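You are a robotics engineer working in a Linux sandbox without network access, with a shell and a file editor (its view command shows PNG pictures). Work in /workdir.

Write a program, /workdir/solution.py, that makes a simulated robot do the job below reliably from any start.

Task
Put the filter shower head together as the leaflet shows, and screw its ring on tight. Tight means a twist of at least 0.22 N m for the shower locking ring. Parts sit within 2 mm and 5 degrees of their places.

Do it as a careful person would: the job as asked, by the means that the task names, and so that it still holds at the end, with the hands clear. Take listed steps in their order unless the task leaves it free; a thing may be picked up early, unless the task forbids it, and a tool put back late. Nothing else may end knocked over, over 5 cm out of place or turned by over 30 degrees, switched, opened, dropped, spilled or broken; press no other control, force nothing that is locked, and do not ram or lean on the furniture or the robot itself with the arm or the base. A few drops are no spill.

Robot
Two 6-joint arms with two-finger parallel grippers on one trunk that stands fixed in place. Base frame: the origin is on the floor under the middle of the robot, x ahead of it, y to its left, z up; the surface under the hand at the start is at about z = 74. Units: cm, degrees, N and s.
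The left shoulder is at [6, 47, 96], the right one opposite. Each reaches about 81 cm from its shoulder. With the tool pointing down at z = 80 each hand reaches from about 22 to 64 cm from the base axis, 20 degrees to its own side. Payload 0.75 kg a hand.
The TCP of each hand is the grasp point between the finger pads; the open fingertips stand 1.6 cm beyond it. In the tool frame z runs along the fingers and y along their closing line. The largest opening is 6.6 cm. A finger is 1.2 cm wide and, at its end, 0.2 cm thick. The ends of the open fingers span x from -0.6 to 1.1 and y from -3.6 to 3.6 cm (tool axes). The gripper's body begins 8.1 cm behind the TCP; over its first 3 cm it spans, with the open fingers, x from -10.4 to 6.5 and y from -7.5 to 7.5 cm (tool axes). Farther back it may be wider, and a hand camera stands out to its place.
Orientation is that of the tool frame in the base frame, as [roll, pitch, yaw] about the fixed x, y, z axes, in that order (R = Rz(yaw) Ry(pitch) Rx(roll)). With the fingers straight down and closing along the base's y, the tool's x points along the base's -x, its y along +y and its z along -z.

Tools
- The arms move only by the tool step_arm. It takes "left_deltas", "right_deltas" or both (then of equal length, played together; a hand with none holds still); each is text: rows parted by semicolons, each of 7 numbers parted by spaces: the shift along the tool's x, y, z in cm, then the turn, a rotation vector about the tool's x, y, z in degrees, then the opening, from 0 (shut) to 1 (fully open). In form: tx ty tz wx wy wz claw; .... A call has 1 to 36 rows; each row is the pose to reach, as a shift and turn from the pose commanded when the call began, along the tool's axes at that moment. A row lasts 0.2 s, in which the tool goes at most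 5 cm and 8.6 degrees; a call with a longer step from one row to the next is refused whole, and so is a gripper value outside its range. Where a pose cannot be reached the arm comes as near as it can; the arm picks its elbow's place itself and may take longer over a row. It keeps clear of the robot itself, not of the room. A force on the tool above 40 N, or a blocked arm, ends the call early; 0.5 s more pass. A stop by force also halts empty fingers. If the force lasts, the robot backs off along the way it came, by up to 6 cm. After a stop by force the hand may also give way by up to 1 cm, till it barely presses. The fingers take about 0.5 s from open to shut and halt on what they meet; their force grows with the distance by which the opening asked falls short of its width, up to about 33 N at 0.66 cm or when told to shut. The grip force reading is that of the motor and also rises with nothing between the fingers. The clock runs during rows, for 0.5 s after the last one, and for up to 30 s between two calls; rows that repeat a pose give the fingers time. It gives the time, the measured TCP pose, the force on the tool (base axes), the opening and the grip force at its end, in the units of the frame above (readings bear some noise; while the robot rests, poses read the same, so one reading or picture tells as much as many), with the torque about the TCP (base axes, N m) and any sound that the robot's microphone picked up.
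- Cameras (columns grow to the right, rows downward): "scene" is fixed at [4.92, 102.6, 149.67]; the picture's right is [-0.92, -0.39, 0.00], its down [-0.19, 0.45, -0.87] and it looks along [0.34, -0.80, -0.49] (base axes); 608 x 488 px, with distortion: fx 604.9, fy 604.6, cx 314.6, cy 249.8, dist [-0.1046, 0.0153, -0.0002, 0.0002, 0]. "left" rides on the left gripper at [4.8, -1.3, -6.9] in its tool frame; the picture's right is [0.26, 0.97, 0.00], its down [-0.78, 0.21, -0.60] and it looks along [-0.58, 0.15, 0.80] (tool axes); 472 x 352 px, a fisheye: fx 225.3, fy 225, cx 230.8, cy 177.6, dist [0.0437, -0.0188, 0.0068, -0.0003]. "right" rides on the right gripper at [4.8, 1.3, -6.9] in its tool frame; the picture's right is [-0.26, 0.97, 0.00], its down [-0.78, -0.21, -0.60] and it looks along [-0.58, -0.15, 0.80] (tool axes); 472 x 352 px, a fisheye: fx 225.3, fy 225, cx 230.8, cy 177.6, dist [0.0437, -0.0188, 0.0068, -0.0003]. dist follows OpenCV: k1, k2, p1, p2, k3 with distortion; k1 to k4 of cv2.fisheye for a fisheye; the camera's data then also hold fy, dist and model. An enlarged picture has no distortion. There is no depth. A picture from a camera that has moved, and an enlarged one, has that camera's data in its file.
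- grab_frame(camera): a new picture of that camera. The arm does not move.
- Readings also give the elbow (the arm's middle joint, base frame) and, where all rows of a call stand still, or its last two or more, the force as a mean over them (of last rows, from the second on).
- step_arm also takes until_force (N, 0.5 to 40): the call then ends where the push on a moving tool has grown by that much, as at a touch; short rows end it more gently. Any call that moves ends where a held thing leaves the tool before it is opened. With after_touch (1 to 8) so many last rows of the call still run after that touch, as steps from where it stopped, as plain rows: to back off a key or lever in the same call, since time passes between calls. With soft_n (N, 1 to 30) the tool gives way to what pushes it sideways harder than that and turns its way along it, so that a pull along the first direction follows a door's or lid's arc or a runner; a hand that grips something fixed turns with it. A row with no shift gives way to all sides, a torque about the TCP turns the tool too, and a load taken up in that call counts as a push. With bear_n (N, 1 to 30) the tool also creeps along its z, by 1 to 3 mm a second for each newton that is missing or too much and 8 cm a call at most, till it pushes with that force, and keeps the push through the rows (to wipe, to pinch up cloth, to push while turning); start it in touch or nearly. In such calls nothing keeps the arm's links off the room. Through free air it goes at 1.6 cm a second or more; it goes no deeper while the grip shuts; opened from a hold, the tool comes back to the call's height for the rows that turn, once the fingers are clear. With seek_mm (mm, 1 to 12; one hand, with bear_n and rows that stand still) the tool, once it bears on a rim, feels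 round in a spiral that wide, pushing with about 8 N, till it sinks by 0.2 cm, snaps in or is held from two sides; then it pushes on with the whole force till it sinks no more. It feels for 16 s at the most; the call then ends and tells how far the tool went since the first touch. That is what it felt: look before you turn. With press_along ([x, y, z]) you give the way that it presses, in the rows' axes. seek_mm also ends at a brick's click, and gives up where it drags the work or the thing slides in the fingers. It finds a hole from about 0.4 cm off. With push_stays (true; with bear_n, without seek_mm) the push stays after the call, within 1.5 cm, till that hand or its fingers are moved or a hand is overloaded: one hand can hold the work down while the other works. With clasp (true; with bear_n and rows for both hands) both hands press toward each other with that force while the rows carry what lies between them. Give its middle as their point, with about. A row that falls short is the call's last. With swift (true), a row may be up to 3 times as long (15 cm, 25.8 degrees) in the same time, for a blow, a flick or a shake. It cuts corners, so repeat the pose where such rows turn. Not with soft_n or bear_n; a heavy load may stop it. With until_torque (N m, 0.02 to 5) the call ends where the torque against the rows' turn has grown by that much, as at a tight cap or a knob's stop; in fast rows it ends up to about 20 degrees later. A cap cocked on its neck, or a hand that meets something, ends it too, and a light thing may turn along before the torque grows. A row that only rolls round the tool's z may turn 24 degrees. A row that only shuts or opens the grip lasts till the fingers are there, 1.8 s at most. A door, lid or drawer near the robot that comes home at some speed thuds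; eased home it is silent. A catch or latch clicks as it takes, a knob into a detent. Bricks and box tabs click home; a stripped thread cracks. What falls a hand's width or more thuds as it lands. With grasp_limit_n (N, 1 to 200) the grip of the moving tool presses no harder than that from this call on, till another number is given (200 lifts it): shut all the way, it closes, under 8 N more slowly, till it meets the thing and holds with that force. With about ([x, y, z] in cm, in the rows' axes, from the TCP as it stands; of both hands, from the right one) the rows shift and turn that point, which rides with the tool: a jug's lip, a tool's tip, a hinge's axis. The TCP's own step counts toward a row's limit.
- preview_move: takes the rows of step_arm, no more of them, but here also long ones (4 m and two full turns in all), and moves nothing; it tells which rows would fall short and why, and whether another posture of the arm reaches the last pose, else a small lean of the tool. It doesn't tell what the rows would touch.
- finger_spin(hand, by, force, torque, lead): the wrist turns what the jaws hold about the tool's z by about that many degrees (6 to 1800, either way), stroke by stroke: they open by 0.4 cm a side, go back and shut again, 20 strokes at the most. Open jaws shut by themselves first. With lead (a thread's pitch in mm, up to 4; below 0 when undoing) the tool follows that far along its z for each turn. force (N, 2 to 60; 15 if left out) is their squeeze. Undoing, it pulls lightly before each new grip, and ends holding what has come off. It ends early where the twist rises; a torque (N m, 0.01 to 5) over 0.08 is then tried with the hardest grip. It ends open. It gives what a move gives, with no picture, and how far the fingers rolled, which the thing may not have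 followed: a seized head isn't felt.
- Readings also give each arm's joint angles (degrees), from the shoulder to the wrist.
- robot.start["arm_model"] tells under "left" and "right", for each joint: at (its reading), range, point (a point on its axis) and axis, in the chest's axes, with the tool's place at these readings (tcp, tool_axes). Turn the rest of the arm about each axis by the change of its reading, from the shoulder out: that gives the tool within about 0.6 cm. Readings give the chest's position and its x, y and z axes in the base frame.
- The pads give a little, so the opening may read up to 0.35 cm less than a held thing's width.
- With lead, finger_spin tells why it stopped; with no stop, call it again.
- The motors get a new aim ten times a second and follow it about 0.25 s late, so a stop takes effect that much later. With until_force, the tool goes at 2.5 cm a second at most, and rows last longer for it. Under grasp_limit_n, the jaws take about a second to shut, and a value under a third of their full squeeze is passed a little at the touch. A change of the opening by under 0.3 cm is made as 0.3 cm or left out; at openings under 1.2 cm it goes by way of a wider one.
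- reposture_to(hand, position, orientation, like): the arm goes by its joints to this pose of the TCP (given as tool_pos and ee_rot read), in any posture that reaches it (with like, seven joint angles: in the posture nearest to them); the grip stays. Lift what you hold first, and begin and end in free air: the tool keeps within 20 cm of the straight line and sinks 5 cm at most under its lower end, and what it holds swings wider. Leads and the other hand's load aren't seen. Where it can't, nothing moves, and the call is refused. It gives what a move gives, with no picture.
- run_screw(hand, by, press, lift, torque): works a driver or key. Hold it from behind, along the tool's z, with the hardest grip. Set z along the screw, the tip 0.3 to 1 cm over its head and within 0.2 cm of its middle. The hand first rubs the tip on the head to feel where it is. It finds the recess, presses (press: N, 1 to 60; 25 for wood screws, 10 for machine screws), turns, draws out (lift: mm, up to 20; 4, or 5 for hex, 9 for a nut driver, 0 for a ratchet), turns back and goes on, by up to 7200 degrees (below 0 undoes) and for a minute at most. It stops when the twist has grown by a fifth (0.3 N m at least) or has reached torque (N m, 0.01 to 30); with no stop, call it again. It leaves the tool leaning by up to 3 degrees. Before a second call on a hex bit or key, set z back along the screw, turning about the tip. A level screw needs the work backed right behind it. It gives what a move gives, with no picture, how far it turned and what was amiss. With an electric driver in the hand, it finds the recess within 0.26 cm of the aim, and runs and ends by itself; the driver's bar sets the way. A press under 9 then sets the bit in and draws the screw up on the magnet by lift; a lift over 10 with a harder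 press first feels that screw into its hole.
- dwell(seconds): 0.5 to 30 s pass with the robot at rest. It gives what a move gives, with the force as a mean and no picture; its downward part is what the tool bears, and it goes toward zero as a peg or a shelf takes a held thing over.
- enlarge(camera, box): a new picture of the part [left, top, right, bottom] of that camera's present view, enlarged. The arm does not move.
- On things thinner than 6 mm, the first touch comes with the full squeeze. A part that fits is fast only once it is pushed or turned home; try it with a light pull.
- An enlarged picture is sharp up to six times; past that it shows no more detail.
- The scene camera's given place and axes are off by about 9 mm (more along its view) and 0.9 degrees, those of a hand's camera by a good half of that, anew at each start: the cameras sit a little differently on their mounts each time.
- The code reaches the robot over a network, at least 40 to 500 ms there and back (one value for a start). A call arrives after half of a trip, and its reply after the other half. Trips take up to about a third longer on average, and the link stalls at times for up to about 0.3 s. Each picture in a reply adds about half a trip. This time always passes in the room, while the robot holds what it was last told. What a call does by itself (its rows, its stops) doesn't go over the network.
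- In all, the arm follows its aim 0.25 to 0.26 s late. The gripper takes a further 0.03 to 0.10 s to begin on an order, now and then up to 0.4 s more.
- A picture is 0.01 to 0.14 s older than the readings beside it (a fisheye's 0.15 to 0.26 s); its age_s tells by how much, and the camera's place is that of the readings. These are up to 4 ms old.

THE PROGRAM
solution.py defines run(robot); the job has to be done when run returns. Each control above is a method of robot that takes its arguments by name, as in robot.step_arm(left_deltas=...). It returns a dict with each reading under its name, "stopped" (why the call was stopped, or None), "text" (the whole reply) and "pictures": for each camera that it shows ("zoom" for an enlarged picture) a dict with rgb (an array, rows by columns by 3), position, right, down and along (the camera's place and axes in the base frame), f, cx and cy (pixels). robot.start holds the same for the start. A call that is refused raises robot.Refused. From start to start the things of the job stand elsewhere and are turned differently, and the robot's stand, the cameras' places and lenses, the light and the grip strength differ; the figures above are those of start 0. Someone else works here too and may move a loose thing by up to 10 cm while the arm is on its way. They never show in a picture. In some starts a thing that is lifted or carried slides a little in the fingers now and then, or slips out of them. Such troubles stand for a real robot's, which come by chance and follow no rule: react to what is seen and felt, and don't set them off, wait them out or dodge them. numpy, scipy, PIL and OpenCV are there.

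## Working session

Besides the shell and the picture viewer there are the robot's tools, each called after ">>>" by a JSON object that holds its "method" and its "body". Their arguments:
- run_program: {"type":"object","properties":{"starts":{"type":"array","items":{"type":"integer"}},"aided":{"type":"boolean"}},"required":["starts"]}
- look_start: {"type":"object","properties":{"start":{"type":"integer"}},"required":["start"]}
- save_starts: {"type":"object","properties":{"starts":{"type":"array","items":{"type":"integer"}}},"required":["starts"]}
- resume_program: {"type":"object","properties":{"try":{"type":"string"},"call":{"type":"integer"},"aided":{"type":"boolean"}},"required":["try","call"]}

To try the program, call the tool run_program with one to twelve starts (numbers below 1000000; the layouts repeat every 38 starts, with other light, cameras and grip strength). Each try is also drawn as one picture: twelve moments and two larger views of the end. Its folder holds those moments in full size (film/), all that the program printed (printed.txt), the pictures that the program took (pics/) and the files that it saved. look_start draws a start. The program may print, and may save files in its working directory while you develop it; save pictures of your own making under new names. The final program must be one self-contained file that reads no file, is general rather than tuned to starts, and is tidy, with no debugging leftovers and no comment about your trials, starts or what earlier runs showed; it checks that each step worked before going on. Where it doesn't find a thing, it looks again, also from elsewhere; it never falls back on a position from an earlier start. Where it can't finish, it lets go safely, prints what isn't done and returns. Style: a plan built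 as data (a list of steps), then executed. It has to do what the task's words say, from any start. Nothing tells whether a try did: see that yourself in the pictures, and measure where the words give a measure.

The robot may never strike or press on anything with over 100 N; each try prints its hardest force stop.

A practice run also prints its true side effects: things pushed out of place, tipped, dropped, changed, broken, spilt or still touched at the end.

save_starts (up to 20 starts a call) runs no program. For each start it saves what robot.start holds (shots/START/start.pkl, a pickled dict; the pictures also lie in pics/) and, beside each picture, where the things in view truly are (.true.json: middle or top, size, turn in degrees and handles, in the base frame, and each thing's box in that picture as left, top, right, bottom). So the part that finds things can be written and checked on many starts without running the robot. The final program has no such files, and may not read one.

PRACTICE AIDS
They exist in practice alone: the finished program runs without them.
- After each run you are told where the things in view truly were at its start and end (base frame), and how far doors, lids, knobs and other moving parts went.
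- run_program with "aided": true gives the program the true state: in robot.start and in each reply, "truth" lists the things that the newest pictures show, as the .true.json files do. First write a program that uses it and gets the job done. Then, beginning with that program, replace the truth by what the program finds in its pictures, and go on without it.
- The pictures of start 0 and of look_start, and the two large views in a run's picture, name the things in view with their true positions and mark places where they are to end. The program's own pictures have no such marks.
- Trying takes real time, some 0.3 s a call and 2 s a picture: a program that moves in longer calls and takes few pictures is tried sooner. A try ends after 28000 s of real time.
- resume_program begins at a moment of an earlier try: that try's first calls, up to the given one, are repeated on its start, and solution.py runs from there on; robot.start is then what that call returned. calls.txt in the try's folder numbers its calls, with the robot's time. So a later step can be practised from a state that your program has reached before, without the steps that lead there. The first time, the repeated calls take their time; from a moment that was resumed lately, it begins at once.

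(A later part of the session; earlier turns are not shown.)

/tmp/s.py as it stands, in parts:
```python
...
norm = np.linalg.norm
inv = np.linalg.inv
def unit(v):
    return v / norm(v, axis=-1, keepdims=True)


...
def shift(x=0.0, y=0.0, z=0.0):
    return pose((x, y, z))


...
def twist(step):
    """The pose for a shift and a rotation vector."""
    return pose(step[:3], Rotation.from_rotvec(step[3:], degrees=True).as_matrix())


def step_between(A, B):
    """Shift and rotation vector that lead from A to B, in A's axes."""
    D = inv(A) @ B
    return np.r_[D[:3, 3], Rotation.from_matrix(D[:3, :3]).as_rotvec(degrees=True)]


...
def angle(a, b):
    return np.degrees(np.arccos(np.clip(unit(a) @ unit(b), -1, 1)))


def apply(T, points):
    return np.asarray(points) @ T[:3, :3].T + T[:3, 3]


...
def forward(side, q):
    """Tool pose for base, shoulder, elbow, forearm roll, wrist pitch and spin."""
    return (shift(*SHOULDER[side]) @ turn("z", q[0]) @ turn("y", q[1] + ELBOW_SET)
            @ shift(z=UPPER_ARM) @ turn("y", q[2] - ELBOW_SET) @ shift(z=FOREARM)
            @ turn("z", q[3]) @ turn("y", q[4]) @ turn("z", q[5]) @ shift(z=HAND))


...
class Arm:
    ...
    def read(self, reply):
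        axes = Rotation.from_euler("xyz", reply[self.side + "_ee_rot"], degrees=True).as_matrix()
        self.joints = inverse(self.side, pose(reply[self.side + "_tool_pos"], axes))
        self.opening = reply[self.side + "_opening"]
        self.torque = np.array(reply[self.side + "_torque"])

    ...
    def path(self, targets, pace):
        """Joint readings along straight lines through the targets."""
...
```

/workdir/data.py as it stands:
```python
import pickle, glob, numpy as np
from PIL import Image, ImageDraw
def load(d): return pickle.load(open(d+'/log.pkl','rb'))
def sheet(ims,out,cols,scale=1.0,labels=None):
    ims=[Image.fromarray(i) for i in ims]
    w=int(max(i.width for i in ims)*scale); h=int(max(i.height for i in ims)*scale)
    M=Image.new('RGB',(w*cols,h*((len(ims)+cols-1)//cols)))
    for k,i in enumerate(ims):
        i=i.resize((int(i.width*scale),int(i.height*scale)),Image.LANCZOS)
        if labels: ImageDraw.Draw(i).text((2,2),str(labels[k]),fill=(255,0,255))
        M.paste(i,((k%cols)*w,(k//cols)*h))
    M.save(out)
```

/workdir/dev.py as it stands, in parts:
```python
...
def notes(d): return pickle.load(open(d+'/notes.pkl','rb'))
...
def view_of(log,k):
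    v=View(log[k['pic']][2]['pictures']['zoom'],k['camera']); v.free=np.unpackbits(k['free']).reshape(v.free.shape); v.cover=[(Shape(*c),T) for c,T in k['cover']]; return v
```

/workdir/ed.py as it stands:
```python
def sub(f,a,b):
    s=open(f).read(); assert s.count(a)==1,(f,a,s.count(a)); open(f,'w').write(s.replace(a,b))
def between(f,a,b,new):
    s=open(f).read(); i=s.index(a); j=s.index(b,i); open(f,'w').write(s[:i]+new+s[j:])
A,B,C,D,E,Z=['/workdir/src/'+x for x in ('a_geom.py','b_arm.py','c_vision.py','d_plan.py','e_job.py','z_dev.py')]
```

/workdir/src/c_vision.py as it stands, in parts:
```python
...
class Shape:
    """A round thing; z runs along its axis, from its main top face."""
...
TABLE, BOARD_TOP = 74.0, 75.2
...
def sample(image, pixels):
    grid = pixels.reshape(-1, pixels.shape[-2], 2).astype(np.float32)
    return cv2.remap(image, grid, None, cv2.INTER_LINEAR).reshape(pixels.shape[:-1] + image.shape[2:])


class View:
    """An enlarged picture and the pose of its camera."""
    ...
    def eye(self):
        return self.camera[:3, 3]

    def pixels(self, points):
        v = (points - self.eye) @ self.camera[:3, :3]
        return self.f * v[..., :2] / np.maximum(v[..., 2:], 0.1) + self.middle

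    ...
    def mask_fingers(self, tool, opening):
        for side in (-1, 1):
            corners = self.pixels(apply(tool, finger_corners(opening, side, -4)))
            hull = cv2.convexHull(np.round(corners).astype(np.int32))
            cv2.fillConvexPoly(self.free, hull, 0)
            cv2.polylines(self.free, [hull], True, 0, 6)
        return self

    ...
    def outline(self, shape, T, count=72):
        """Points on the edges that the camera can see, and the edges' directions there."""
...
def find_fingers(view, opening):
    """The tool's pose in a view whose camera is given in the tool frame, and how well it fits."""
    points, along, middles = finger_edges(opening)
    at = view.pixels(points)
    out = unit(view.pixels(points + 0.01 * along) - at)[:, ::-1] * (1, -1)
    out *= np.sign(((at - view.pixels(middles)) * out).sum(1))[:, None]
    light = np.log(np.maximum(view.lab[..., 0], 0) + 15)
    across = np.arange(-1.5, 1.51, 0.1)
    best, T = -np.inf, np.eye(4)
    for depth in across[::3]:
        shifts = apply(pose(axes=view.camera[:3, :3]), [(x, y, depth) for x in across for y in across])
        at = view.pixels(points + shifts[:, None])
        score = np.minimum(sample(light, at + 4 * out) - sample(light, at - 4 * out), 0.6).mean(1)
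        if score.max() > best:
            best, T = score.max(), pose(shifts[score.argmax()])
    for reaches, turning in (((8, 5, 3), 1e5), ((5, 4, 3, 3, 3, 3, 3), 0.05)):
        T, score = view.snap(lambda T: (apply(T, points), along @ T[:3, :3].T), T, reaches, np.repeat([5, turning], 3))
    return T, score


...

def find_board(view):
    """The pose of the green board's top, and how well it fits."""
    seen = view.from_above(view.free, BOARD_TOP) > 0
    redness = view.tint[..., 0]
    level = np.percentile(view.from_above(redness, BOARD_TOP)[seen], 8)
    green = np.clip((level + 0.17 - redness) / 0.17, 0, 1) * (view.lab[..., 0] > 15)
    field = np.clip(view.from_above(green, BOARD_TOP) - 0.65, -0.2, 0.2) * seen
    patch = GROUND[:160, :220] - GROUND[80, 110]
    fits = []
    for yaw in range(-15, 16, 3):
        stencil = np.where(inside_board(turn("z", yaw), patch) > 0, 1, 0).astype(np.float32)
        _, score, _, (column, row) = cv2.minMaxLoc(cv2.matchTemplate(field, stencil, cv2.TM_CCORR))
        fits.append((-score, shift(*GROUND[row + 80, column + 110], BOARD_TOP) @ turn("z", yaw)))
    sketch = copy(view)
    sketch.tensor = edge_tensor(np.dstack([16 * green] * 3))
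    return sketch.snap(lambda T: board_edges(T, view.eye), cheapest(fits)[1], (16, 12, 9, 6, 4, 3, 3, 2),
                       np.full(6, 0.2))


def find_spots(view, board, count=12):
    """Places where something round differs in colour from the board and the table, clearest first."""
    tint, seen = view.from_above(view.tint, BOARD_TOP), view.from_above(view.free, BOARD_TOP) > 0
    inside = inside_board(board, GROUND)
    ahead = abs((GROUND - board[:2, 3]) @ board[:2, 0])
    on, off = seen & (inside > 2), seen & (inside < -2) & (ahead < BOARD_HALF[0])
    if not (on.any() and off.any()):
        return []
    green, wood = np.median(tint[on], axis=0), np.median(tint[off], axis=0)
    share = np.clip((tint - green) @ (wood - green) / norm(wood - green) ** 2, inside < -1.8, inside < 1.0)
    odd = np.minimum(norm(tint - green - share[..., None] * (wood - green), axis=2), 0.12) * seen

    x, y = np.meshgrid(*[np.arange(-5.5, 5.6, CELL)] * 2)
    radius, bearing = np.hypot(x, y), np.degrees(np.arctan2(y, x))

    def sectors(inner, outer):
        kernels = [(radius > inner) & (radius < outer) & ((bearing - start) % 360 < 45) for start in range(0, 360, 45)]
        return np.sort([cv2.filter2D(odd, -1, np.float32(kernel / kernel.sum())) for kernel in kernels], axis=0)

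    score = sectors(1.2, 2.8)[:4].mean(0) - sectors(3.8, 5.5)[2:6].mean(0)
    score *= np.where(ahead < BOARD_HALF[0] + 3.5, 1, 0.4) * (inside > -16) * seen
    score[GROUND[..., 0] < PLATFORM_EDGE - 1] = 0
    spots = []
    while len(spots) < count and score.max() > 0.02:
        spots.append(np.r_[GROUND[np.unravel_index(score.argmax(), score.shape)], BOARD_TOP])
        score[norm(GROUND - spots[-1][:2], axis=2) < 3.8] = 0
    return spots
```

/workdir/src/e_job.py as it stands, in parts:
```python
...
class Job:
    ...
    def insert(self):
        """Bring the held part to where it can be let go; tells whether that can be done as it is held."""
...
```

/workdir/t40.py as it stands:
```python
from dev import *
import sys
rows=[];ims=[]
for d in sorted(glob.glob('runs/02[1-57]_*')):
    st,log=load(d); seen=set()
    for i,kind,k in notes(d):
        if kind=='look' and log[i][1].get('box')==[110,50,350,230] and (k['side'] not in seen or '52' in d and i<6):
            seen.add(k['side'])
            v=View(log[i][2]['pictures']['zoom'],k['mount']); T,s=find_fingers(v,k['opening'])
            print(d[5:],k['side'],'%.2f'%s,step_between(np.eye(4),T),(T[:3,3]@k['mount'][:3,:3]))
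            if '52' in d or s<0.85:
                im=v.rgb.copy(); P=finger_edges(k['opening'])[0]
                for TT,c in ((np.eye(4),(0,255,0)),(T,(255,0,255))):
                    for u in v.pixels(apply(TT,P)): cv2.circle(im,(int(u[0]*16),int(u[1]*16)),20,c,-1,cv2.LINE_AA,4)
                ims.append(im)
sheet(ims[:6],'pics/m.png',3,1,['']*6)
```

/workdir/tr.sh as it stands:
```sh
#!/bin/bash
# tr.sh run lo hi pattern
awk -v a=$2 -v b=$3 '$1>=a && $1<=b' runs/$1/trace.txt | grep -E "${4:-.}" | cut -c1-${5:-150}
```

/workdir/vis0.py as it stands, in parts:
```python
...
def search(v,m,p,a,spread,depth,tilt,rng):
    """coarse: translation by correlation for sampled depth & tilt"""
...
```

View /workdir/pics/m.png

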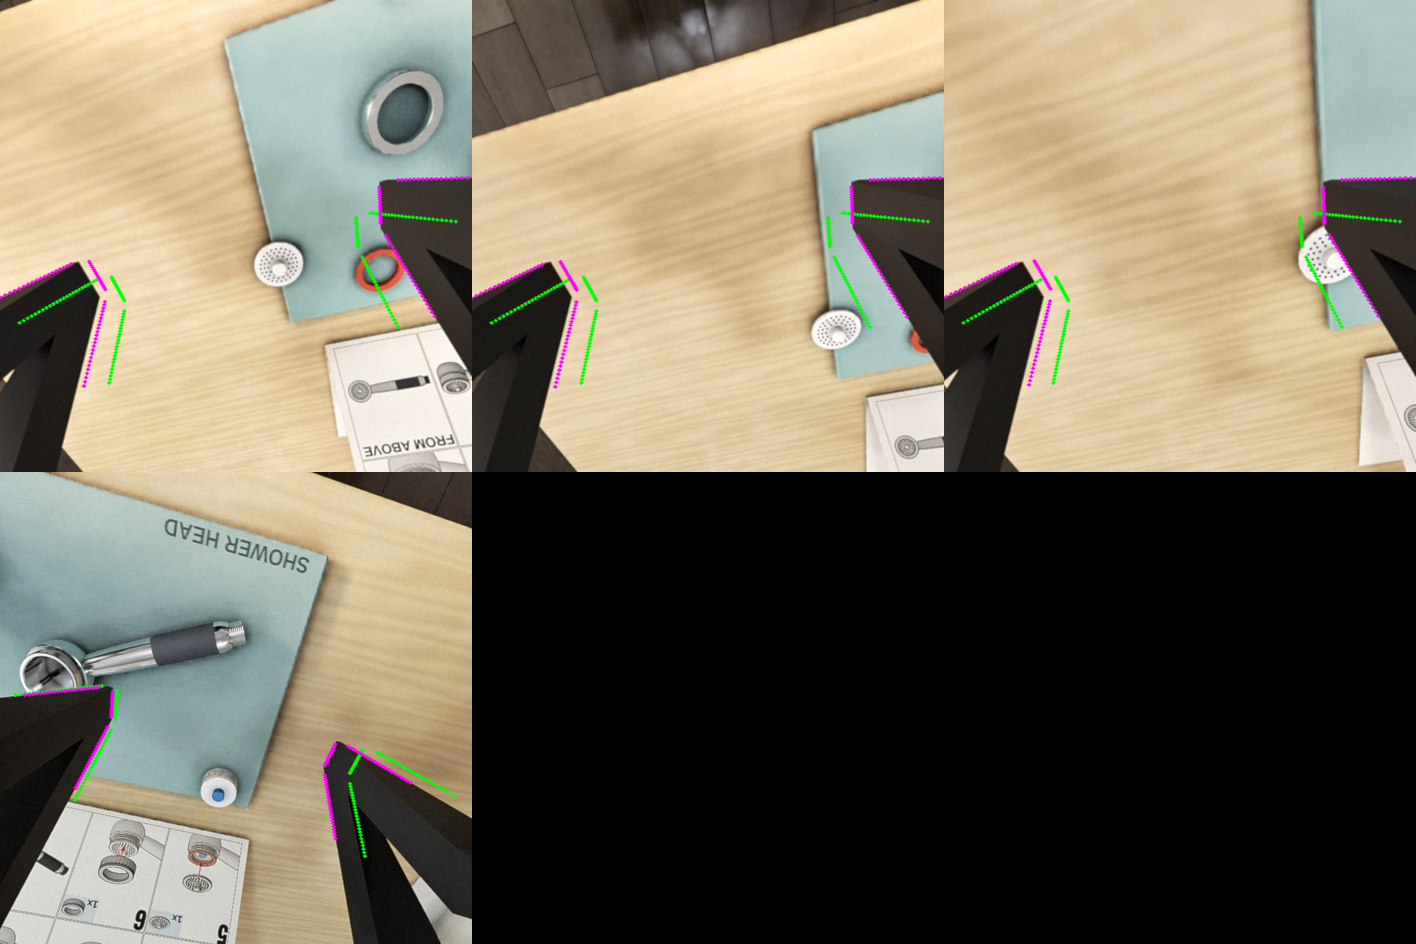

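```bash
cd /workdir && cat > e3.py <<'EOF'
from ed import *
sub(C,'''    across = np.arange(-1.5, 1.51, 0.1)
    best, T = -np.inf, np.eye(4)
    for depth in across[::3]:
''','''    across = np.arange(-2, 2.01, 0.1)
    best, T = -np.inf, np.eye(4)
    for depth in np.arange(-3.3, 3.4, 0.3):
''')
EOF
python3 e3.py; time python3 t40.py | awk '{print $1,$2,$3,$(NF-2),$(NF-1),$NF}' | sort -k3 | head -12; python3 t40.py | grep start52
cat > t41.py <<'EOF'
from dev import *
rng=np.random.default_rng(0)
res={}
for d in sorted(glob.glob('runs/02[1-57]_*')):
    st,log=load(d); N=notes(d); looks=[(i,k) for i,kind,k in N if kind=='look' and log[i][1].get('box')==[50,0,420,240]][:2]
    for i,k in looks:
        tool=forward(k['side'],k['joints']+k['error']); p=log[i][2]['pictures']['zoom']
        v=View(p,tool@k['mount']).mask_fingers(tool,k['opening']); B,s=find_board(v)
        out=['%.2f'%s,np.degrees(B[:2,2]).round(1),round(B[2,3]-BOARD_TOP,1)]
        for mag in (4,7,10):
            ok=0;bad=0
            for t in range(3):
                w=unit(rng.normal(size=3))*mag; W=tool@shift(z=-20)@twist(np.r_[0,0,0,w])@shift(z=20)
                v2=copy(v); v2.camera=W@k['mount']; B2,s2=find_board(v2)
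                e=step_between(inv(tool)@B,inv(W)@B2); good=norm(e[:3])<.5 and norm(e[3:])<1.5
                ok+=good and s2>.65; bad+=(not good) and s2>.65
            res.setdefault(mag,[]).append((ok,bad)); out.append((ok,bad))
        if s<.8: print(d[5:],k['side'],*out)
for m in res: print(m,np.sum(res[m],0),3*len(res[m]))
EOF
time python3 t41.py; grep -h calib runs/02[1-57]*/trace.txt | python3 -c "
import sys,re,numpy as np
E=np.array([np.array(re.search(r'\[(.*?)\]',l).group(1).split(),float) for l in sys.stdin]); print(E.std(0),abs(E).max(0))"
```

```text
023_start8 right 0.89 [-0.13 -0.38 -0.36]
027_start39 right 0.94 0.11 0.07 -0.24]
022_start14 right 0.94 [-0.01 -0.17 1.75]
024_start56 right 0.95 0. -0.19 -0.49]
023_start10 left 0.95 0.07 -0.13 -1.22]
023_start9 right 0.95 0.11 0.15 -0.16]
023_start16 right 0.95 0.32 -0.18 0.13]
023_start8 left 0.95 [-0.1 -0.1 0.23]
023_start12 right 0.95 [-0.1 -0.46 1.24]
024_start12 right 0.95 [-0.1 -0.46 1.24]
023_start10 right 0.95 [0.44 0.13 0.34]
025_start48 right 0.96 -0.33 -0.7 ]
027_start52 right 0.96 [ 1.12  0.21 -1.33  0.42  0.01 -0.3 ] [-0.08 -0.12 -1.74]
027_start52 right 0.99 [ 1.11  0.21 -1.33  0.41 -0.02 -0.31] [-0.08 -0.12 -1.74]
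027_start52 right 0.97 [ 1.12  0.21 -1.33  0.4  -0.01 -0.31] [-0.08 -0.12 -1.74]
027_start52 left 0.96 [-0.51 -0.34  1.01  0.07 -0.28 -0.17] [-0.46 -0.27  1.06]
021_start0 right 0.78 [-3.   2.9] -0.8 (np.int64(3), 0) (np.int64(2), np.int64(0)) (np.int64(0), np.int64(0))
022_start11 left 0.76 [2.2 0. ] -0.3 (np.int64(3), 0) (np.int64(3), 0) (np.int64(2), np.int64(0))
022_start11 right 0.76 [-2.9  1. ] 0.1 (np.int64(3), 0) (np.int64(3), 0) (np.int64(1), np.int64(0))
022_start14 left 0.77 [-1.3 -1.4] 0.4 (np.int64(3), 0) (np.int64(3), 0) (np.int64(3), 0)
022_start14 right 0.74 [-0.8 -0.9] 0.8 (np.int64(3), 0) (np.int64(3), 0) (np.int64(1), np.int64(0))
022_start15 left 0.79 [1.1 3.3] 0.8 (np.int64(3), 0) (np.int64(2), np.int64(0)) (np.int64(2), np.int64(0))
023_start10 left 0.76 [ 1.6 -0.1] -0.5 (np.int64(3), 0) (np.int64(3), 0) (np.int64(1), np.int64(0))
023_start12 left 0.76 [2.9 4.4] 1.0 (np.int64(3), 0) (np.int64(2), 0) (np.int64(2), np.int64(0))
023_start12 right 0.76 [1.9 0.6] -0.8 (np.int64(3), 0) (np.int64(2), np.int64(0)) (np.int64(2), np.int64(0))
023_start16 left 0.79 [-0.4 -0.8] -0.2 (np.int64(3), 0) (np.int64(3), 0) (np.int64(3), 0)
023_start16 right 0.76 [-0.1 -1.7] 0.8 (np.int64(3), 0) (np.int64(3), 0) (np.int64(1), np.int64(0))
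023_start4 right 0.80 [-2.2  3.7] -0.8 (np.int64(3), 0) (np.int64(2), np.int64(0)) (np.int64(1), np.int64(0))
023_start9 right 0.77 [ 2.6 -2.5] 0.6 (np.int64(1), np.int64(0)) (np.int64(1), np.int64(0)) (np.int64(1), np.int64(0))
024_start12 left 0.76 [2.9 4.3] 1.0 (np.int64(2), np.int64(0)) (np.int64(3), 0) (np.int64(1), np.int64(0))
024_start12 right 0.75 [1.8 0.7] -0.8 (np.int64(3), 0) (np.int64(2), 0) (np.int64(2), np.int64(0))
024_start38 left 0.78 [-0.7 -1.5] -0.2 (np.int64(3), 0) (np.int64(3), 0) (np.int64(3), 0)
024_start38 right 0.78 [-3.1  2.8] -0.7 (np.int64(3), 0) (np.int64(3), 0) (np.int64(3), 0)
024_start45 left 0.78 [-2.9 -0.3] 1.2 (np.int64(3), 0) (np.int64(3), 0) (np.int64(3), 0)
024_start45 right 0.75 [ 2.8 -0.9] -0.6 (np.int64(3), 0) (np.int64(2), np.int64(0)) (np.int64(2), np.int64(0))
024_start51 right 0.74 [-4.2  4.8] -0.9 (np.int64(3), 0) (np.int64(3), 0) (np.int64(3), 0)
025_start44 left 0.76 [2.9 2.1] -0.3 (np.int64(3), 0) (np.int64(3), 0) (np.int64(1), np.int64(0))
025_start48 left 0.78 [1.4 0. ] -0.5 (np.int64(3), 0) (np.int64(2), np.int64(0)) (np.int64(0), np.int64(0))
027_start54 right 0.79 [ 0.1 -1.8] 0.9 (np.int64(3), 0) (np.int64(3), 0) (np.int64(2), np.int64(0))
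4 [179   0] 186
7 [160   1] 186
10 [116   2] 186
[0.52031271 0.51660054 0.50825539 2.17112352 1.0781184  1.26628489] [1.42 1.8  1.6  5.85 3.07 4.18]
real	1m17.334s
user	0m42.043s
sys	0m6.567s

real	2m53.335s
user	1m41.443s
sys	0m3.540s
```

```bash
cd /workdir && cat > t42.py <<'EOF'
from dev import *
a = np.linspace(0, 2 * np.pi, 24); R={}
for d in sorted(glob.glob('runs/02[1-57]_*')):
    st,log=load(d)
    for i,kind,k in notes(d):
        if kind!='fit' or k['name'] in('stack','body') or k['q']<0.55: continue
        tr=[t for t in log[k['pic']][2].get('truth',[]) if t['name'].split()[-1]==k['name']]
        if not tr or norm(np.array(tr[0]['centre'][:2])-k['T'][:2,3])>1.5: continue
        if k['T'][2,3]>80.9: continue
        v=view_of(log,k); T=k['T']
        face, knob = (np.median(sample(v.tint, v.pixels(apply(T, P))[None])[0], axis=0) for P in (np.c_[r * np.cos(a), r * np.sin(a), 0 * a + z] for r, z in ((2, 0), (0.3, 0.96))))
        R.setdefault(k['name'],[]).append((face[0],knob[1],d[5:],k['pic']))
for n,r in R.items():
    f=sorted(r); k=sorted(r,key=lambda x:x[1])
    print(n,len(r),'face',[('%.2f'%x[0],*x[2:]) for x in f[:2]+f[-2:]],'\n    knob',[('%.2f'%x[1],*x[2:]) for x in k[:2]+k[-2:]])
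EOF
python3 t42.py
```

```text
seal 158 face [('0.61', '024_start51', 32), ('0.62', '022_start14', 10), ('0.85', '027_start54', 199), ('0.86', '027_start54', 201)] 
    knob [('-0.68', '025_start44', 215), ('-0.65', '025_start40', 125), ('0.59', '027_start46', 10), ('0.76', '023_start8', 10)]
ring 164 face [('-0.17', '021_start5', 144), ('-0.17', '021_start5', 14), ('0.06', '024_start2', 198), ('0.09', '027_start54', 119)] 
    knob [('-0.17', '025_start44', 12), ('-0.16', '024_start51', 198), ('0.10', '024_start2', 204), ('0.22', '027_start54', 119)]
filter 125 face [('-0.03', '021_start5', 89), ('-0.02', '021_start5', 64), ('0.05', '023_start16', 93), ('0.06', '025_start57', 150)] 
    knob [('-0.86', '025_start44', 113), ('-0.83', '025_start44', 138), ('-0.32', '024_start19', 13), ('-0.31', '024_start2', 15)]
plate 140 face [('-0.01', '024_start41', 164), ('-0.01', '021_start5', 118), ('0.04', '024_start2', 126), ('0.06', '024_start2', 120)] 
    knob [('-0.09', '024_start51', 171), ('-0.08', '023_start9', 149), ('0.07', '024_start2', 126), ('0.15', '024_start2', 120)]
strainer 137 face [('-0.03', '021_start5', 62), ('-0.03', '021_start5', 36), ('0.05', '024_start2', 47), ('0.05', '024_start2', 35)] 
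    knob [('-0.15', '023_start9', 65), ('-0.14', '025_start44', 101), ('0.07', '023_start6', 89), ('0.08', '023_start6', 66)]
```

```bash
cd /workdir && nproc && cat > t43.py <<'EOF'
from dev import *
import sys,inspect
src=open('src/c_vision.py').read(); src=src[src.index('def find_board'):src.index('def find_spots')]
V={'base':src,'wide':src.replace('(16, 12, 9, 6, 4, 3, 3, 2)','(32, 24, 16, 12, 9, 6, 4, 3, 3, 2)'),'wider':src.replace('(16, 12, 9, 6, 4, 3, 3, 2)','(40, 40, 24, 24, 16, 12, 9, 6, 4, 3, 3, 2)')}
F={}
for n,s in V.items(): exec(s); F[n]=find_board
rng=np.random.default_rng(0); res={}
for d in sorted(glob.glob('runs/02[1-57]_*')):
    st,log=load(d); N=notes(d); looks=[(i,k) for i,kind,k in N if kind=='look' and log[i][1].get('box')==[50,0,420,240]][:2]
    for i,k in looks:
        tool=forward(k['side'],k['joints']+k['error']); p=log[i][2]['pictures']['zoom']
        v=View(p,tool@k['mount']).mask_fingers(tool,k['opening']); B,s=F['base'](v)
        for mag in (0,5,10):
            w=unit(rng.normal(size=3))*mag; W=tool@shift(z=-20)@twist(np.r_[0,0,0,w])@shift(z=20)
            for n,f in F.items():
                v2=copy(v); v2.camera=W@k['mount']; B2,s2=f(v2)
                e=step_between(inv(tool)@B,inv(W)@B2); good=norm(e[:3])<.5 and norm(e[3:])<1.5
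                res.setdefault((n,mag),[]).append((good and s2>.65,(not good) and s2>.65))
for m in sorted(res): print(m,np.sum(res[m],0),len(res[m]))
EOF
time python3 t43.py
```

```text
2
('base', 0) [62  0] 62
('base', 5) [58  0] 62
('base', 10) [41  1] 62
('wide', 0) [62  0] 62
('wide', 5) [62  0] 62
('wide', 10) [57  0] 62
('wider', 0) [62  0] 62
('wider', 5) [62  0] 62
('wider', 10) [61  0] 62
real	2m57.355s
user	1m46.978s
sys	0m2.796s
```

```bash
cd /workdir && ./tr.sh 027_start54 0 130 "TROUBLE|DONE|LIE|fit (stack|body)|handle|hsnap|FOUND" 150 | head -70; ./tr.sh 027_start39 195 250 "TROUBLE|DONE|fit|SEAT|choose" 150 | awk '!($3=="fit" && $5<0.25)'
```

```text
  7    8.5 DONE find the work board from call 0
 10   10.0    fit body 0.21 [53.62 -8.58 78.82] [-0.2  0.1] moved [-1.15 -0.21 -0.98]
 11   10.0    fit body 0.68 [46.26  1.54 79.93] [-0.6 -0.1] moved [-1.46 -1.15  0.13]
 11   10.0    handle 0.56 -60.0
 15   10.0 DONE find the body and the parts from call 8
 15   10.0 LIE 8.3 [35.52  0.21 79.8 ] -90.0 []
 18   21.5    fit body 0.68 [46.07  0.81 80.23] [-0.3 -0.4] moved [-0.19 -0.73  0.3 ]
 19   21.5    handle 0.72 -63.0
 21   25.6    hsnap 0.26 [0.19 0.1  0.  ]
 35   48.0    fit body 0.13 [34.46 -0.97 80.38] [ 0. -0.] moved [-1.06 -1.18  0.58]
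 35   48.0 TROUBLE the body is not where it was
 38   50.6    fit body 0.08 [60.1  29.05 80.28] [ 0. -0.] moved [-0.57  0.91  1.68]
 39   50.6    fit body 0.07 [39.73 28.76 78.77] [-0. -0.] moved [-0.29 -1.56  0.17]
 40   50.6    fit body 0.12 [31.96 -5.22 80.41] [ 0. -0.] moved [1.75 2.25 1.41]
 41   50.6    fit body 0.07 [41.66 35.02 78.07] [-0.  -0.1] moved [ 1.15  0.81 -0.53]
 42   50.6    fit body 0.0 [60.66 37.12 78.6 ] [0. 0.] moved [0. 0. 0.]
 43   50.6    fit body 0.06 [36.06  5.76 78.63] [0. 0.] moved [ 1.03  0.27 -1.17]
 44   50.6    fit body 0.07 [39.47 28.12 79.21] [ 0. -0.] moved [-0.06  1.69  0.61]
 47   55.4    fit body 0.05 [30.86 -6.06 79.58] [-0. -0.] moved [0.47 1.02 0.51]
 48   55.4    fit body 0.06 [35.44  6.4  81.06] [0. 0.] moved [0.24 0.12 1.26]
 49   55.4    fit body 0.0 [ 20.25 -12.58  80.15] [0. 0.] moved [-2.49 -1.93  1.55]
 50   55.4    fit body 0.0 [20.77 -1.66 80.55] [0. 0.] moved [-2.46 -1.7   1.95]
 51   55.4    fit body 0.0 [ 20.01 -16.37  80.27] [0. 0.] moved [-2.48 -1.82  1.67]
 52   55.4    fit body 0.0 [20.3  -7.47 80.77] [0. 0.] moved [-2.44 -1.43  2.17]
 55   58.7    fit body 0.0 [58.76 25.67 78.88] [0. 0.] moved [0. 0. 0.]
 56   58.7    fit body 0.21 [30.78 -7.14 79.93] [-0.  -0.1] moved [-0.26 -0.82  0.59]
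 57   58.7    fit body 0.09 [ 25.05 -31.47  78.36] [ 0. -0.] moved [ 0.47  0.05 -0.24]
 58   58.7    fit body 0.06 [36.94  7.01 79.06] [0. 0.] moved [ 0.8  -0.6  -0.74]
 59   58.7    fit body 0.0 [ 72.81 -32.25  78.6 ] [0. 0.] moved [0. 0. 0.]
 60   58.7    fit body 0.05 [33.71  1.37 78.9 ] [-0.  0.] moved [-2.44 -2.49 -0.9 ]
 63   62.4    fit body 0.13 [ 53.12 -14.77  78.74] [0.1 0. ] moved [-1.68  0.27 -1.06]
 64   62.4    fit body 0.1 [23.1  33.61 78.13] [ 0. -0.] moved [ 0.48 -0.6  -0.47]
 65   62.4    fit body 0.06 [32.37  3.5  79.07] [0. 0.] moved [-2.31 -2.75 -0.73]
 66   62.4    fit body 0.06 [43.38 37.81 79.98] [ 0. -0.] moved [0.65 2.15 1.38]
 67   62.4    fit body 0.02 [ 58.95 -22.99  79.34] [ 0. -0.] moved [0.22 0.47 0.74]
 68   62.4    fit body 0.05 [72.36 35.56 78.84] [0. 0.] moved [-0.18  1.35  0.24]
 69   62.4    fit body 0.19 [29.41 -5.11 78.04] [-0. -0.] moved [ 0.01  1.81 -0.63]
 72   66.1    fit body 0.04 [ 46.98 -36.21  79.39] [0. 0.] moved [-1.25 -1.65  0.79]
 73   66.1    fit body 0.12 [ 39.81 -22.09  77.87] [0. 0.] moved [ 2.7   2.08 -0.73]
 74   66.1    fit body 0.1 [69.44 26.43 77.43] [ 0. -0.] moved [ 0.2  -0.6  -1.17]
 75   66.1    fit body 0.0 [34.59  6.52 80.23] [0. 0.] moved [-1.21  2.03  0.43]
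 76   66.1    fit body 0.11 [ 70.16 -11.83  80.29] [ 0. -0.] moved [2.12 1.72 1.69]
 79   69.4    fit body 0.03 [ 38.47 -10.46  81.37] [ 0. -0.] moved [ 2.51 -1.62  1.57]
 80   69.4    fit body 0.0 [32.27  5.72 81.62] [0. 0.] moved [-2.53 -1.68  1.82]
 81   69.4    fit body 0.05 [45.12 30.72 79.42] [0. 0.] moved [ 0.56 -0.95  0.82]
 82   69.4    fit body 0.0 [32.26  2.21 81.78] [0. 0.] moved [-2.54 -1.49  1.98]
 85   72.4    fit body 0.23 [30.09 -7.83 77.92] [-0.1 -0. ] moved [ 0.07 -1.11 -1.  ]
 86   72.4    fit body 0.2 [20.66 39.36 77.45] [-0.   0.1] moved [-0.57  2.69 -1.15]
 87   72.4    fit body 0.07 [36.59  7.76 81.26] [0. 0.] moved [1.63 1.35 1.46]
 88   72.4    fit body 0.14 [ 23.68 -35.2   77.55] [ 0. -0.] moved [ 0.04  1.45 -1.05]
 89   72.4    fit body 0.02 [ 47.   -31.27  77.85] [0. 0.] moved [ 2.79  1.99 -0.75]
 90   72.4    fit body 0.02 [41.27 32.43 80.11] [ 0. -0.] moved [-2.7   1.33  1.51]
 91   72.4    fit body 0.08 [ 66.38 -11.7   77.93] [0. 0.] moved [-0.57  0.76 -0.67]
 94   76.0    fit body 0.08 [34.99  7.24 80.09] [-0.  0.] moved [0.13 0.55 0.29]
 95   76.0    fit body 0.18 [29.45 -4.68 78.52] [-0.1  0.1] moved [-0.52  1.93 -0.39]
 96   76.0    fit body 0.2 [ 22.66 -30.59  77.92] [0. 0.] moved [ 0.03  1.69 -0.68]
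 97   76.0    fit body 0.0 [54.2  -3.56 79.8 ] [0. 0.] moved [0. 0. 0.]
 98   76.0    fit body 0.0 [ 50.45 -23.33  78.6 ] [0. 0.] moved [0. 0. 0.]
101   78.9    fit body 0.21 [30.73 -7.84 79.66] [-0.  0.] moved [-0.34 -0.4   0.33]
102   78.9    fit body 0.02 [ 24.05 -11.42  78.83] [0. 0.] moved [-0.43  2.36  0.23]
103   78.9    fit body 0.06 [36.25  4.93 80.05] [0. 0.] moved [ 0.32 -0.45  0.25]
104   78.9    fit body 0.0 [20.63 -4.04 78.67] [0. 0.] moved [-2.4  -2.62  0.07]
107   81.7    fit body 0.08 [37.81 24.33 79.99] [-0. -0.] moved [ 1.97 -1.1   1.26]
108   81.7    fit body 0.18 [63.99 10.8  78.31] [ 0. -0.] moved [ 2.72 -2.51 -0.45]
109   81.7    fit body 0.0 [29.94 -7.26 78.88] [0. 0.] moved [0. 0. 0.]
110   81.7    fit body 0.07 [34.98  6.19 80.67] [0. 0.] moved [0.06 0.06 0.87]
111   81.7    fit body 0.0 [19.42 -1.52 80.59] [0. 0.] moved [-2.37 -1.75  1.99]
112   81.7    fit body 0.13 [64.38  7.79 77.96] [ 0. -0.] moved [ 3.1   1.5  -0.87]
113   81.7    fit body 0.0 [24.98 12.56 78.32] [ 0. -0.] moved [ 2.23  2.4  -0.28]
113   81.7 TROUBLE not found: body
206  362.3    fit ring 0.61 [40.32 -4.24 81.11] [-0.1 -0. ] moved [-0.   -0.01 -0.13]
216  391.9 TROUBLE injected ring loss
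225  405.1    fit ring 0.86 [52.53 47.25 75.7 ] [ 3.  27.7] moved [ 2.88  1.89 -0.26]
225  405.1 DONE find the body and the parts from call 222
225  405.1 choose ring left (45, 20)
228  413.7 TROUBLE the ring is not where it was
246  434.8    fit ring 0.5 [39.45 -5.17 81.14] [-0.5  2.3] moved [-2.38  3.38  3.98]
246  434.8 DONE find the body and the parts from call 231
246  434.8 choose ring right (45, 0)
249  441.3    fit ring 0.62 [40.07 -4.35 81.11] [1.1 0.4] moved [ 0.62  0.82 -0.02]
249  441.3 choose ring right (45, 0)
```

```bash
cd /workdir && cat > t44.py <<'EOF'
from dev import *
import sys
ims=[];lab=[]
for a in sys.argv[1:]:
    d,ps=a.split(':'); d='runs/'+d; st,log=load(d); N=notes(d)
    for i in map(int,ps.split(',')):
        im=log[i][2]['pictures']['zoom']['rgb'].copy(); l=d[5:]+' '+str(i)
        for k,c in zip([k for j,kind,k in N if kind=='fit' and k['pic']==i],[(255,0,255),(0,255,0),(255,255,0)]*9):
            v=view_of(log,k); pts,_=v.outline(Shape(*k['shape']),k['T'],48); l+=' %s %.2f'%(k['name'],k['q'])
            for u in v.pixels(pts): cv2.circle(im,(int(u[0]*16),int(u[1]*16)),14,c,-1,cv2.LINE_AA,4)
        for k in [k for j,kind,k in N if kind=='spots' and k['pic']==i]:
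            v=view_of(log,k)
            for n,s in enumerate(k['spots']): u=v.pixels(s); cv2.putText(im,str(n),(int(u[0])-4,int(u[1])+4),0,.45,(255,0,255),1)
        ims.append(im); lab.append(l)
        print(d,i,[(t['name'].split()[-1],t['centre'],t['tilt'],t['yaw']) for t in log[i][2].get('truth',[]) if 'body' in t['name']])
n=len(ims); cols=3 if n<=6 else 4 if n<=16 else 5
sheet(ims,'pics/m.png',cols,min(1,3.2/cols),lab)
EOF
python3 t44.py 027_start54:19,21,35,37,40,56,85,101 027_start39:224,225,228;  ./tr.sh 027_start54 19 35 . 170; ./tr.sh 027_start54 114 200 "TROUBLE|DONE|LIE|fit (stack|body)|handle|hsnap|FOUND|grip" 150 | awk '!($3=="fit" && $5<0.2)' | head -20
```

```text
runs/027_start54 19 [('body', [43.2, 7.7, 77.5], 0, -65.0)]
runs/027_start54 21 [('body', [46.7, 1.5, 77.5], 0, -64.0)]
runs/027_start54 35 [('body', [36.4, 0.5, 77.5], 0, -89.0)]
runs/027_start54 37 [('body', [36.4, 0.5, 77.5], 0, -89.0)]
runs/027_start54 40 [('body', [36.4, 0.5, 77.5], 0, -89.0)]
runs/027_start54 56 [('body', [36.4, 0.5, 77.5], 0, -89.0)]
runs/027_start54 85 [('body', [36.4, 0.5, 77.5], 0, -89.0)]
runs/027_start54 101 [('body', [36.4, 0.5, 77.5], 0, -89.0)]
runs/027_start39 224 [('body', [40.6, 3.1, 77.5], 0, -96.0)]
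runs/027_start39 225 [('body', [40.6, 3.1, 77.5], 0, -96.0)]
runs/027_start39 228 [('body', [40.6, 3.1, 77.5], 0, -96.0)]
 19   21.5    handle 0.72 -63.0
 19   21.5 choose body left (0, 0)
 20   25.6       move l [43.7  5.4 84. ] miss [ 0.08  0.16 -0.05] q [-47.  51.  52.   0.  77.  15.] 
 21   25.6    hsnap 0.26 [0.19 0.1  0.  ]
 22   27.1       move l [43.9  5.5 80.5] miss [-0.03 -0.13 -0.03] q [-47.  53.  55.   1.  72.  15.] 
 23   29.1       move l [43.9  5.5 78. ] miss [ 0.23 -0.26  0.47] q [-47.  57.  54.   0.  71.  16.] 
 24   30.4       move l [43.9  5.5 78. ] miss [-0.08  0.07  0.35] q [-47.  56.  54.   0.  69.  16.] 
 25   31.8       move l [43.9  5.5 78. ] miss [ 0.04  0.07 -0.16] q [-47.  55.  55.   1.  69.  15.] 
 26   33.2    grip left 0.0 -> 2.63 20.0
 27   36.0       move l [43.8  5.5 83.3] miss [ 0.15 -0.14  0.61] q [-47.  52.  54.   1.  75.  15.] [-1.6, 2.1, -9.2]
 28   38.2       move l [35.4  5.4 83.3] miss [-0.28 -0.24 -0.06] q [-54.  39.  76.   1.  64.  35.] 
 29   41.8       move l [35.4  5.4 77.8] miss [-0.11  0.12 -0.63] q [-54.  44.  77.   1.  58.  35.] [-6.0, 10.3, 5.7]
 30   43.9    grip left 3.69 -> 3.66 0.1
 31   43.9 OPENED bo[36.4, 0.5]/0/79.8/-90
 32   45.2       move l [35.6  5.3 81.4] miss [ 0.22  0.18 -0.06] q [-55.  41.  76.   1.  62.  36.] [-1.9, 3.6, -7.2]
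 33   46.6       move l [35.4  5.1 87. ] miss [ 0.24  0.1  -0.06] q [-55.  37.  73.   1.  70.  36.] 
 33   46.6 PUTDOWN
 34   48.0       move l [35.5  4.2 93.8] miss [ 0.1  -0.1   0.65] q [-55.  36.  61.   1.  83.  30.] 
 35   48.0    fit body 0.13 [34.46 -0.97 80.38] [ 0. -0.] moved [-1.06 -1.18  0.58]
 35   48.0 TROUBLE the body is not where it was
117   85.2    fit body 0.62 [36.98 -5.92 80.1 ] [-0.4 -0.7] moved [-0.81 -0.88  0.3 ]
117   85.2    handle 0.67 -88.5
132   98.9 DONE find the body and the parts from call 114
139  111.2 TROUBLE the fingers do not get down around the strainer
150  125.9    grip right 0.0 -> 0.89 20.0
153  131.3    fit body 0.69 [36.18 -6.91 79.  ] [-0.1 -0. ] moved [-0.8  -0.99 -1.1 ]
155  133.0    fit body 0.62 [36.18 -6.87 79.04] [-0.1 -0. ] moved [0.   0.04 0.04]
159  138.0    fit body 0.57 [36.15 -6.92 79.04] [-0. -0.] moved [-0.03 -0.05  0.  ]
164  149.9    grip right 1.99 -> 2.0 0.1
169  154.0 DONE put the strainer in from call 142
177  167.9    grip left 0.0 -> 1.26 19.7
180  173.1    fit stack 0.59 [36.59 -6.77 80.16] [-0.1 -0.2] moved [0.41 0.1  1.12]
182  174.9    fit stack 0.64 [36.58 -6.78 80.14] [-0.1 -0.2] moved [-0.01 -0.01 -0.02]
187  181.1    fit stack 0.63 [36.62 -6.83 80.12] [-0.1 -0.2] moved [ 0.03 -0.05 -0.02]
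191  190.6    grip left 2.39 -> 2.37 0.1
196  196.6 DONE put the filter in from call 170
```

View /workdir/pics/m.png

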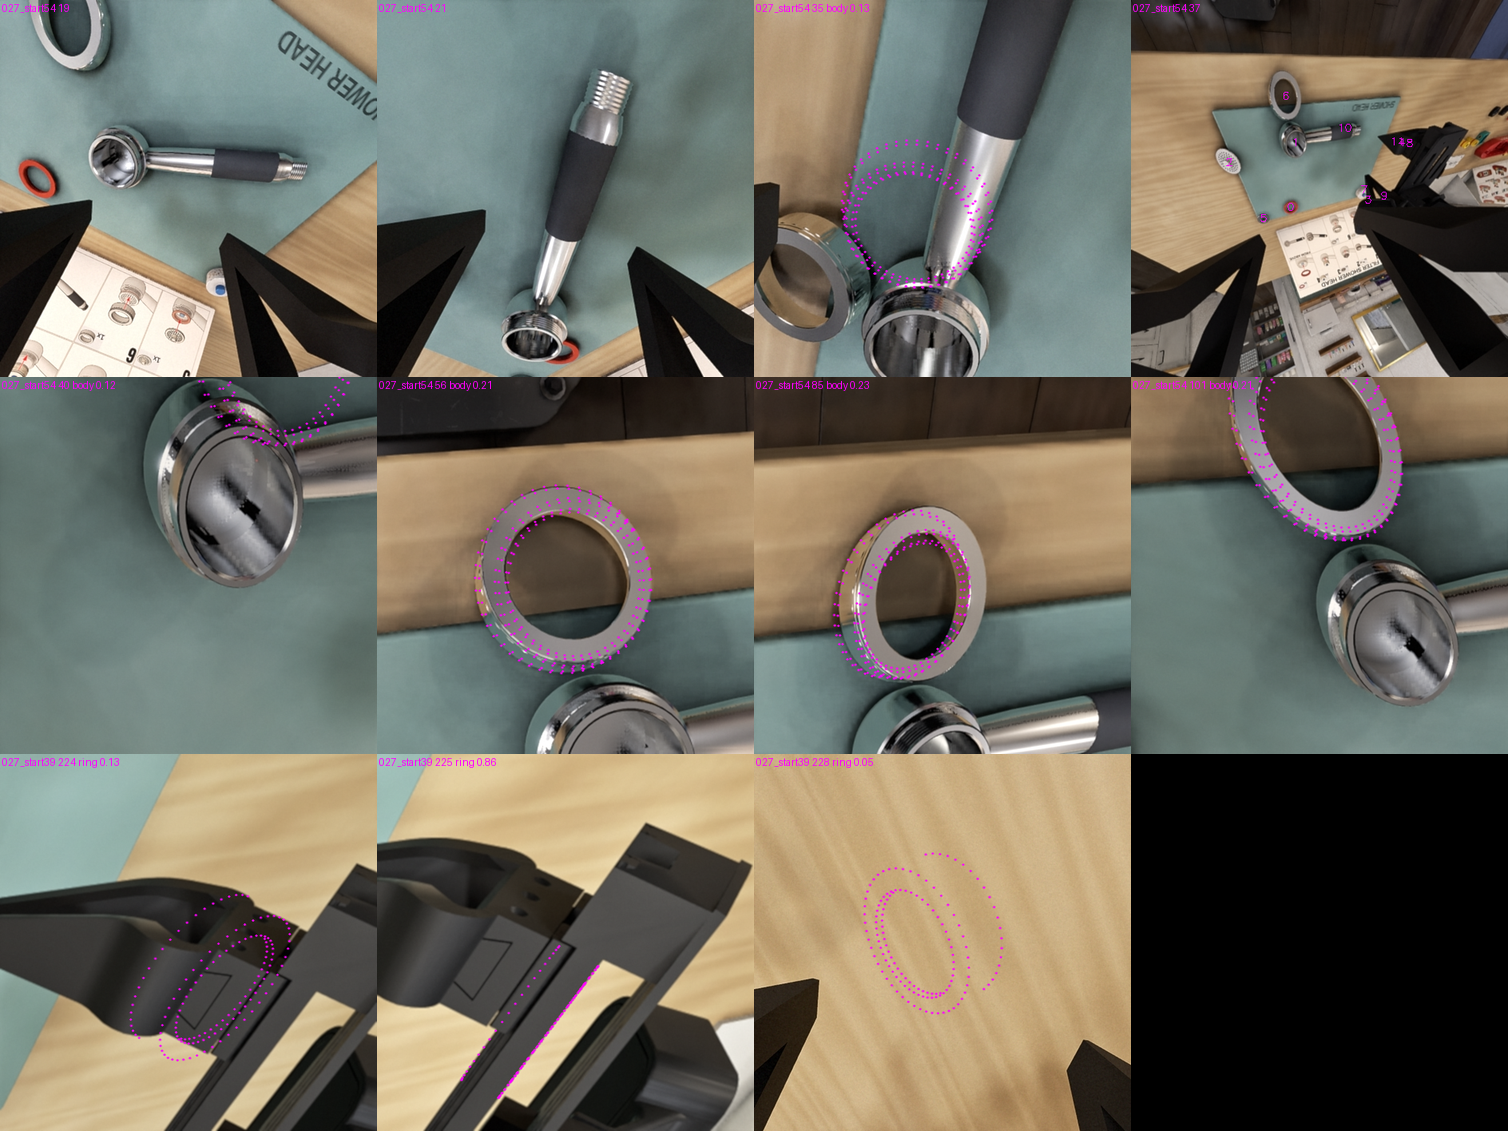

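```bash
cd /workdir && for f in runs/02[1-57]*/trace.txt; do awk -v f=$f '/choose body/{c=$5" "$6" "$7} /hsnap/{h=$4; m=$5" "$6} /grip (left|right) 0.0/{if(h!=""){print h, $7, c, m, substr(f,6,11); h=""}} /TROUBLE/{if(h!=""){print h,"TROUBLE",c,substr(f,6,11);h=""}}' $f; done | sort -n | awk '{print}' | column -c 200; python3 - <<'EOF'
import sys; sys.path.insert(0,'/workdir')
from dev import *
A=[]
for d in sorted(glob.glob('runs/02[1-57]_*')):
    for i,kind,k in notes(d):
        if kind=='fit' and k['q']>0.35: A.append((round(angle(k['T'][:3,2],k['camera'][:3,3]-k['T'][:3,3])),d[5:],k['pic'],k['name'],round(k['q'],2)))
print(sorted(A)[-25:])
EOF
```

```text
[(78, '025_start57', 821, 'ring', np.float64(0.39)), (78, '025_start57', 874, 'ring', np.float64(0.39)), (79, '025_start57', 557, 'ring', np.float64(0.41)), (79, '025_start57', 757, 'ring', np.float64(0.41)), (79, '025_start57', 925, 'ring', np.float64(0.39)), (87, '025_start48', 344, 'ring', np.float64(0.42)), (87, '025_start48', 610, 'ring', np.float64(0.36)), (88, '025_start48', 294, 'ring', np.float64(0.38)), (88, '025_start48', 522, 'ring', np.float64(0.43)), (90, '021_start17', 364, 'strainer', np.float64(0.46)), (90, '021_start17', 420, 'strainer', np.float64(0.46)), (90, '023_start12', 625, 'strainer', np.float64(0.35)), (90, '024_start51', 13, 'ring', np.float64(0.78)), (90, '024_start51', 13, 'seal', np.float64(0.56)), (90, '025_start57', 533, 'ring', np.float64(0.61)), (90, '025_start57', 926, 'ring', np.float64(0.65)), (90, '027_start39', 225, 'ring', np.float64(0.86)), (90, '027_start46', 321, 'ring', np.float64(0.38)), (90, '027_start46', 373, 'ring', np.float64(0.38)), (90, '027_start46', 432, 'ring', np.float64(0.37)), (90, '027_start46', 500, 'ring', np.float64(0.4)), (90, '027_start46', 567, 'ring',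 np.float64(0.4)), (90, '027_start46', 575, 'ring', np.float64(0.37)), (90, '027_start46', 640, 'ring', np.float64(0.7)), (90, '027_start46', 649, 'ring', np.float64(0.37))]bash: column: command not found
```

```bash
cd /workdir && for f in runs/02[1-57]*/trace.txt; do awk -v f=$f '/choose body/{c=$5" "$6" "$7} /hsnap/{h=$4} /grip (left|right) 0.0/{if(h!=""){print h, $7, c, substr(f,6,11); h=""}} /TROUBLE/{if(h!=""){print h,"TROUBLE",c,substr(f,6,11);h=""}}' $f; done | sort -n | paste - - ; python3 - <<'EOF'
import sys; sys.path.insert(0,'/workdir')
from dev import *
A=[]
for d in sorted(glob.glob('runs/02[1-57]_*')):
    st,log=load(d)
    for i,kind,k in notes(d):
        if kind=='fit' and k['q']>0.4:
            tr=[t for t in log[k['pic']][2].get('truth',[]) if t['name'].split()[-1]==k['name'] and t['tilt']<60]
            if tr and norm(np.array(tr[0]['centre'][:2])-k['T'][:2,3])<3: A.append((round(angle(k['T'][:3,2],k['camera'][:3,3]-k['T'][:3,3])),d[5:],k['pic'],k['name'],float(round(k['q'],2))))
print(sorted(A)[-12:])
EOF
```

```text
0.02 TROUBLE left (0, 0) 023_start9/	0.24 TROUBLE left (180, -30) 022_start11
0.26 2.63 left (0, 0) 027_start54	0.31 2.66 left (180, -30) 023_start6/
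0.65 2.32 left (0, 0) 023_start8/	0.65 2.33 left (0, 0) 022_start15
0.65 2.37 left (0, 0) 024_start56	0.66 2.34 left (0, 0) 025_start57
0.68 2.31 left (0, 0) 022_start11	0.69 2.33 left (0, 0) 021_start0/
0.69 2.34 left (0, 0) 023_start16	0.69 2.34 left (0, 0) 025_start40
0.7 2.32 left (0, 0) 023_start10	0.7 2.35 left (0, 0) 023_start12
0.71 2.32 left (0, 0) 023_start1/	0.71 2.61 left (180, -30) 025_start57
0.72 2.34 left (0, 0) 024_start38	0.72 2.35 left (0, 0) 024_start12
0.72 2.35 left (0, 0) 025_start48	0.72 2.38 left (0, 0) 027_start46
0.73 2.31 left (0, 20) 024_start41	0.73 2.33 left (0, 0) 023_start9/
0.73 2.33 left (0, 0) 025_start48	0.74 2.34 left (0, 0) 021_start17
0.74 2.63 left (180, -30) 024_start2/	0.74 2.64 left (180, -30) 025_start44
0.74 2.65 left (180, -20) 023_start4/	0.75 2.33 left (0, 0) 024_start45
0.75 2.66 left (180, -30) 023_start10	0.76 2.34 left (0, 0) 022_start17
0.76 2.66 left (180, -30) 027_start54	0.77 2.3 left (180, 0) 024_start51
0.77 2.35 left (0, 0) 027_start46	0.77 2.63 left (180, -30) 023_start16
0.77 2.64 left (180, -30) 025_start48	0.78 2.33 left (0, 0) 027_start39
0.78 2.34 left (0, 0) 024_start19	0.78 2.35 left (0, 0) 025_start44
0.79 2.33 left (180, 0) 021_start13	0.79 2.35 left (0, 0) 027_start46
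0.79 2.36 left (0, 0) 023_start6/	0.79 2.37 left (0, 0) 021_start5/
0.79 2.64 left (180, -30) 023_start8/	0.79 2.64 left (180, -30) 024_start19
0.8 2.62 left (180, -30) 027_start39	0.8 2.63 left (180, -30) 021_start13
0.8 2.63 left (180, -30) 022_start11	0.8 2.64 left (180, -30) 024_start56
0.81 2.35 left (0, 10) 022_start14	0.82 2.35 left (0, 0) 023_start4/
0.82 2.35 left (0, 0) 023_start4/	0.82 2.63 left (180, -30) 023_start9/
0.82 2.64 left (180, -30) 024_start45	0.82 2.65 left (180, -30) 025_start40
0.84 2.61 left (180, -30) 024_start41	0.84 2.63 left (180, -30) 022_start15
0.84 2.67 left (180, -30) 021_start5/	0.85 2.62 left (180, -20) 022_start17
0.85 2.62 left (180, -30) 027_start39	0.85 2.63 left (180, -30) 021_start0/
0.85 2.64 left (180, -30) 022_start14	0.85 2.65 left (180, -30) 023_start1/
0.87 2.61 left (180, -30) 024_start51	0.87 2.65 left (180, -30) 024_start12
0.89 2.61 left (180, -30) 024_start38	
[(54, '023_start12', 14, 'filter', 0.8), (54, '024_start12', 14, 'filter', 0.79), (54, '024_start38', 15, 'filter', 0.84), (54, '027_start54', 13, 'filter', 0.78), (54, '027_start54', 118, 'filter', 0.73), (55, '022_start11', 13, 'filter', 0.41), (55, '023_start16', 14, 'filter', 0.78), (56, '022_start14', 15, 'filter', 0.8), (56, '022_start15', 69, 'strainer', 0.7), (56, '027_start39', 14, 'filter', 0.75), (57, '023_start1', 13, 'filter', 0.81), (57, '023_start9', 13, 'filter', 0.78)]
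```

```bash
cd /workdir && for f in runs/02[1-57]*/trace.txt; do awk -v f=$f '/ fit /{q=$5} /SEAT/{print $4,$5,q,substr(f,6,11)}' $f; done | sort -k1,2 -k3n | awk '{k=$1" "$2; n[k]++; if(n[k]<=6) a[k]=a[k]" "$3} END{for(k in a) print k,n[k],a[k]}' | sort; for f in runs/02[1-57]*/trace.txt; do awk -v f=$f '/ fit /{q=$5} / RING /{print q,substr(f,6,11)}' $f; done | sort -n | head -8
```

```text
filter True 29  0.59 0.61 0.63 0.64 0.65 0.65
plate False 2  0.67 0.69
plate True 29  0.5 0.61 0.61 0.62 0.63 0.64
ring False 13  0.28 0.28 0.28 0.29 0.3 0.32
ring True 28  0.45 0.66 0.66 0.67 0.68 0.69
seal False 3  0.85 0.88 0.89
seal True 29  0.8 0.83 0.84 0.84 0.85 0.86
strainer False 17  0.02 0.02 0.02 0.02 0.02 0.02
strainer True 29  0.52 0.63 0.65 0.69 0.69 0.69
0.48 025_start57
0.53 024_start19
0.57 021_start0/
0.6 022_start17
0.6 024_start12
0.61 022_start17
0.61 027_start39
0.61 027_start39
```

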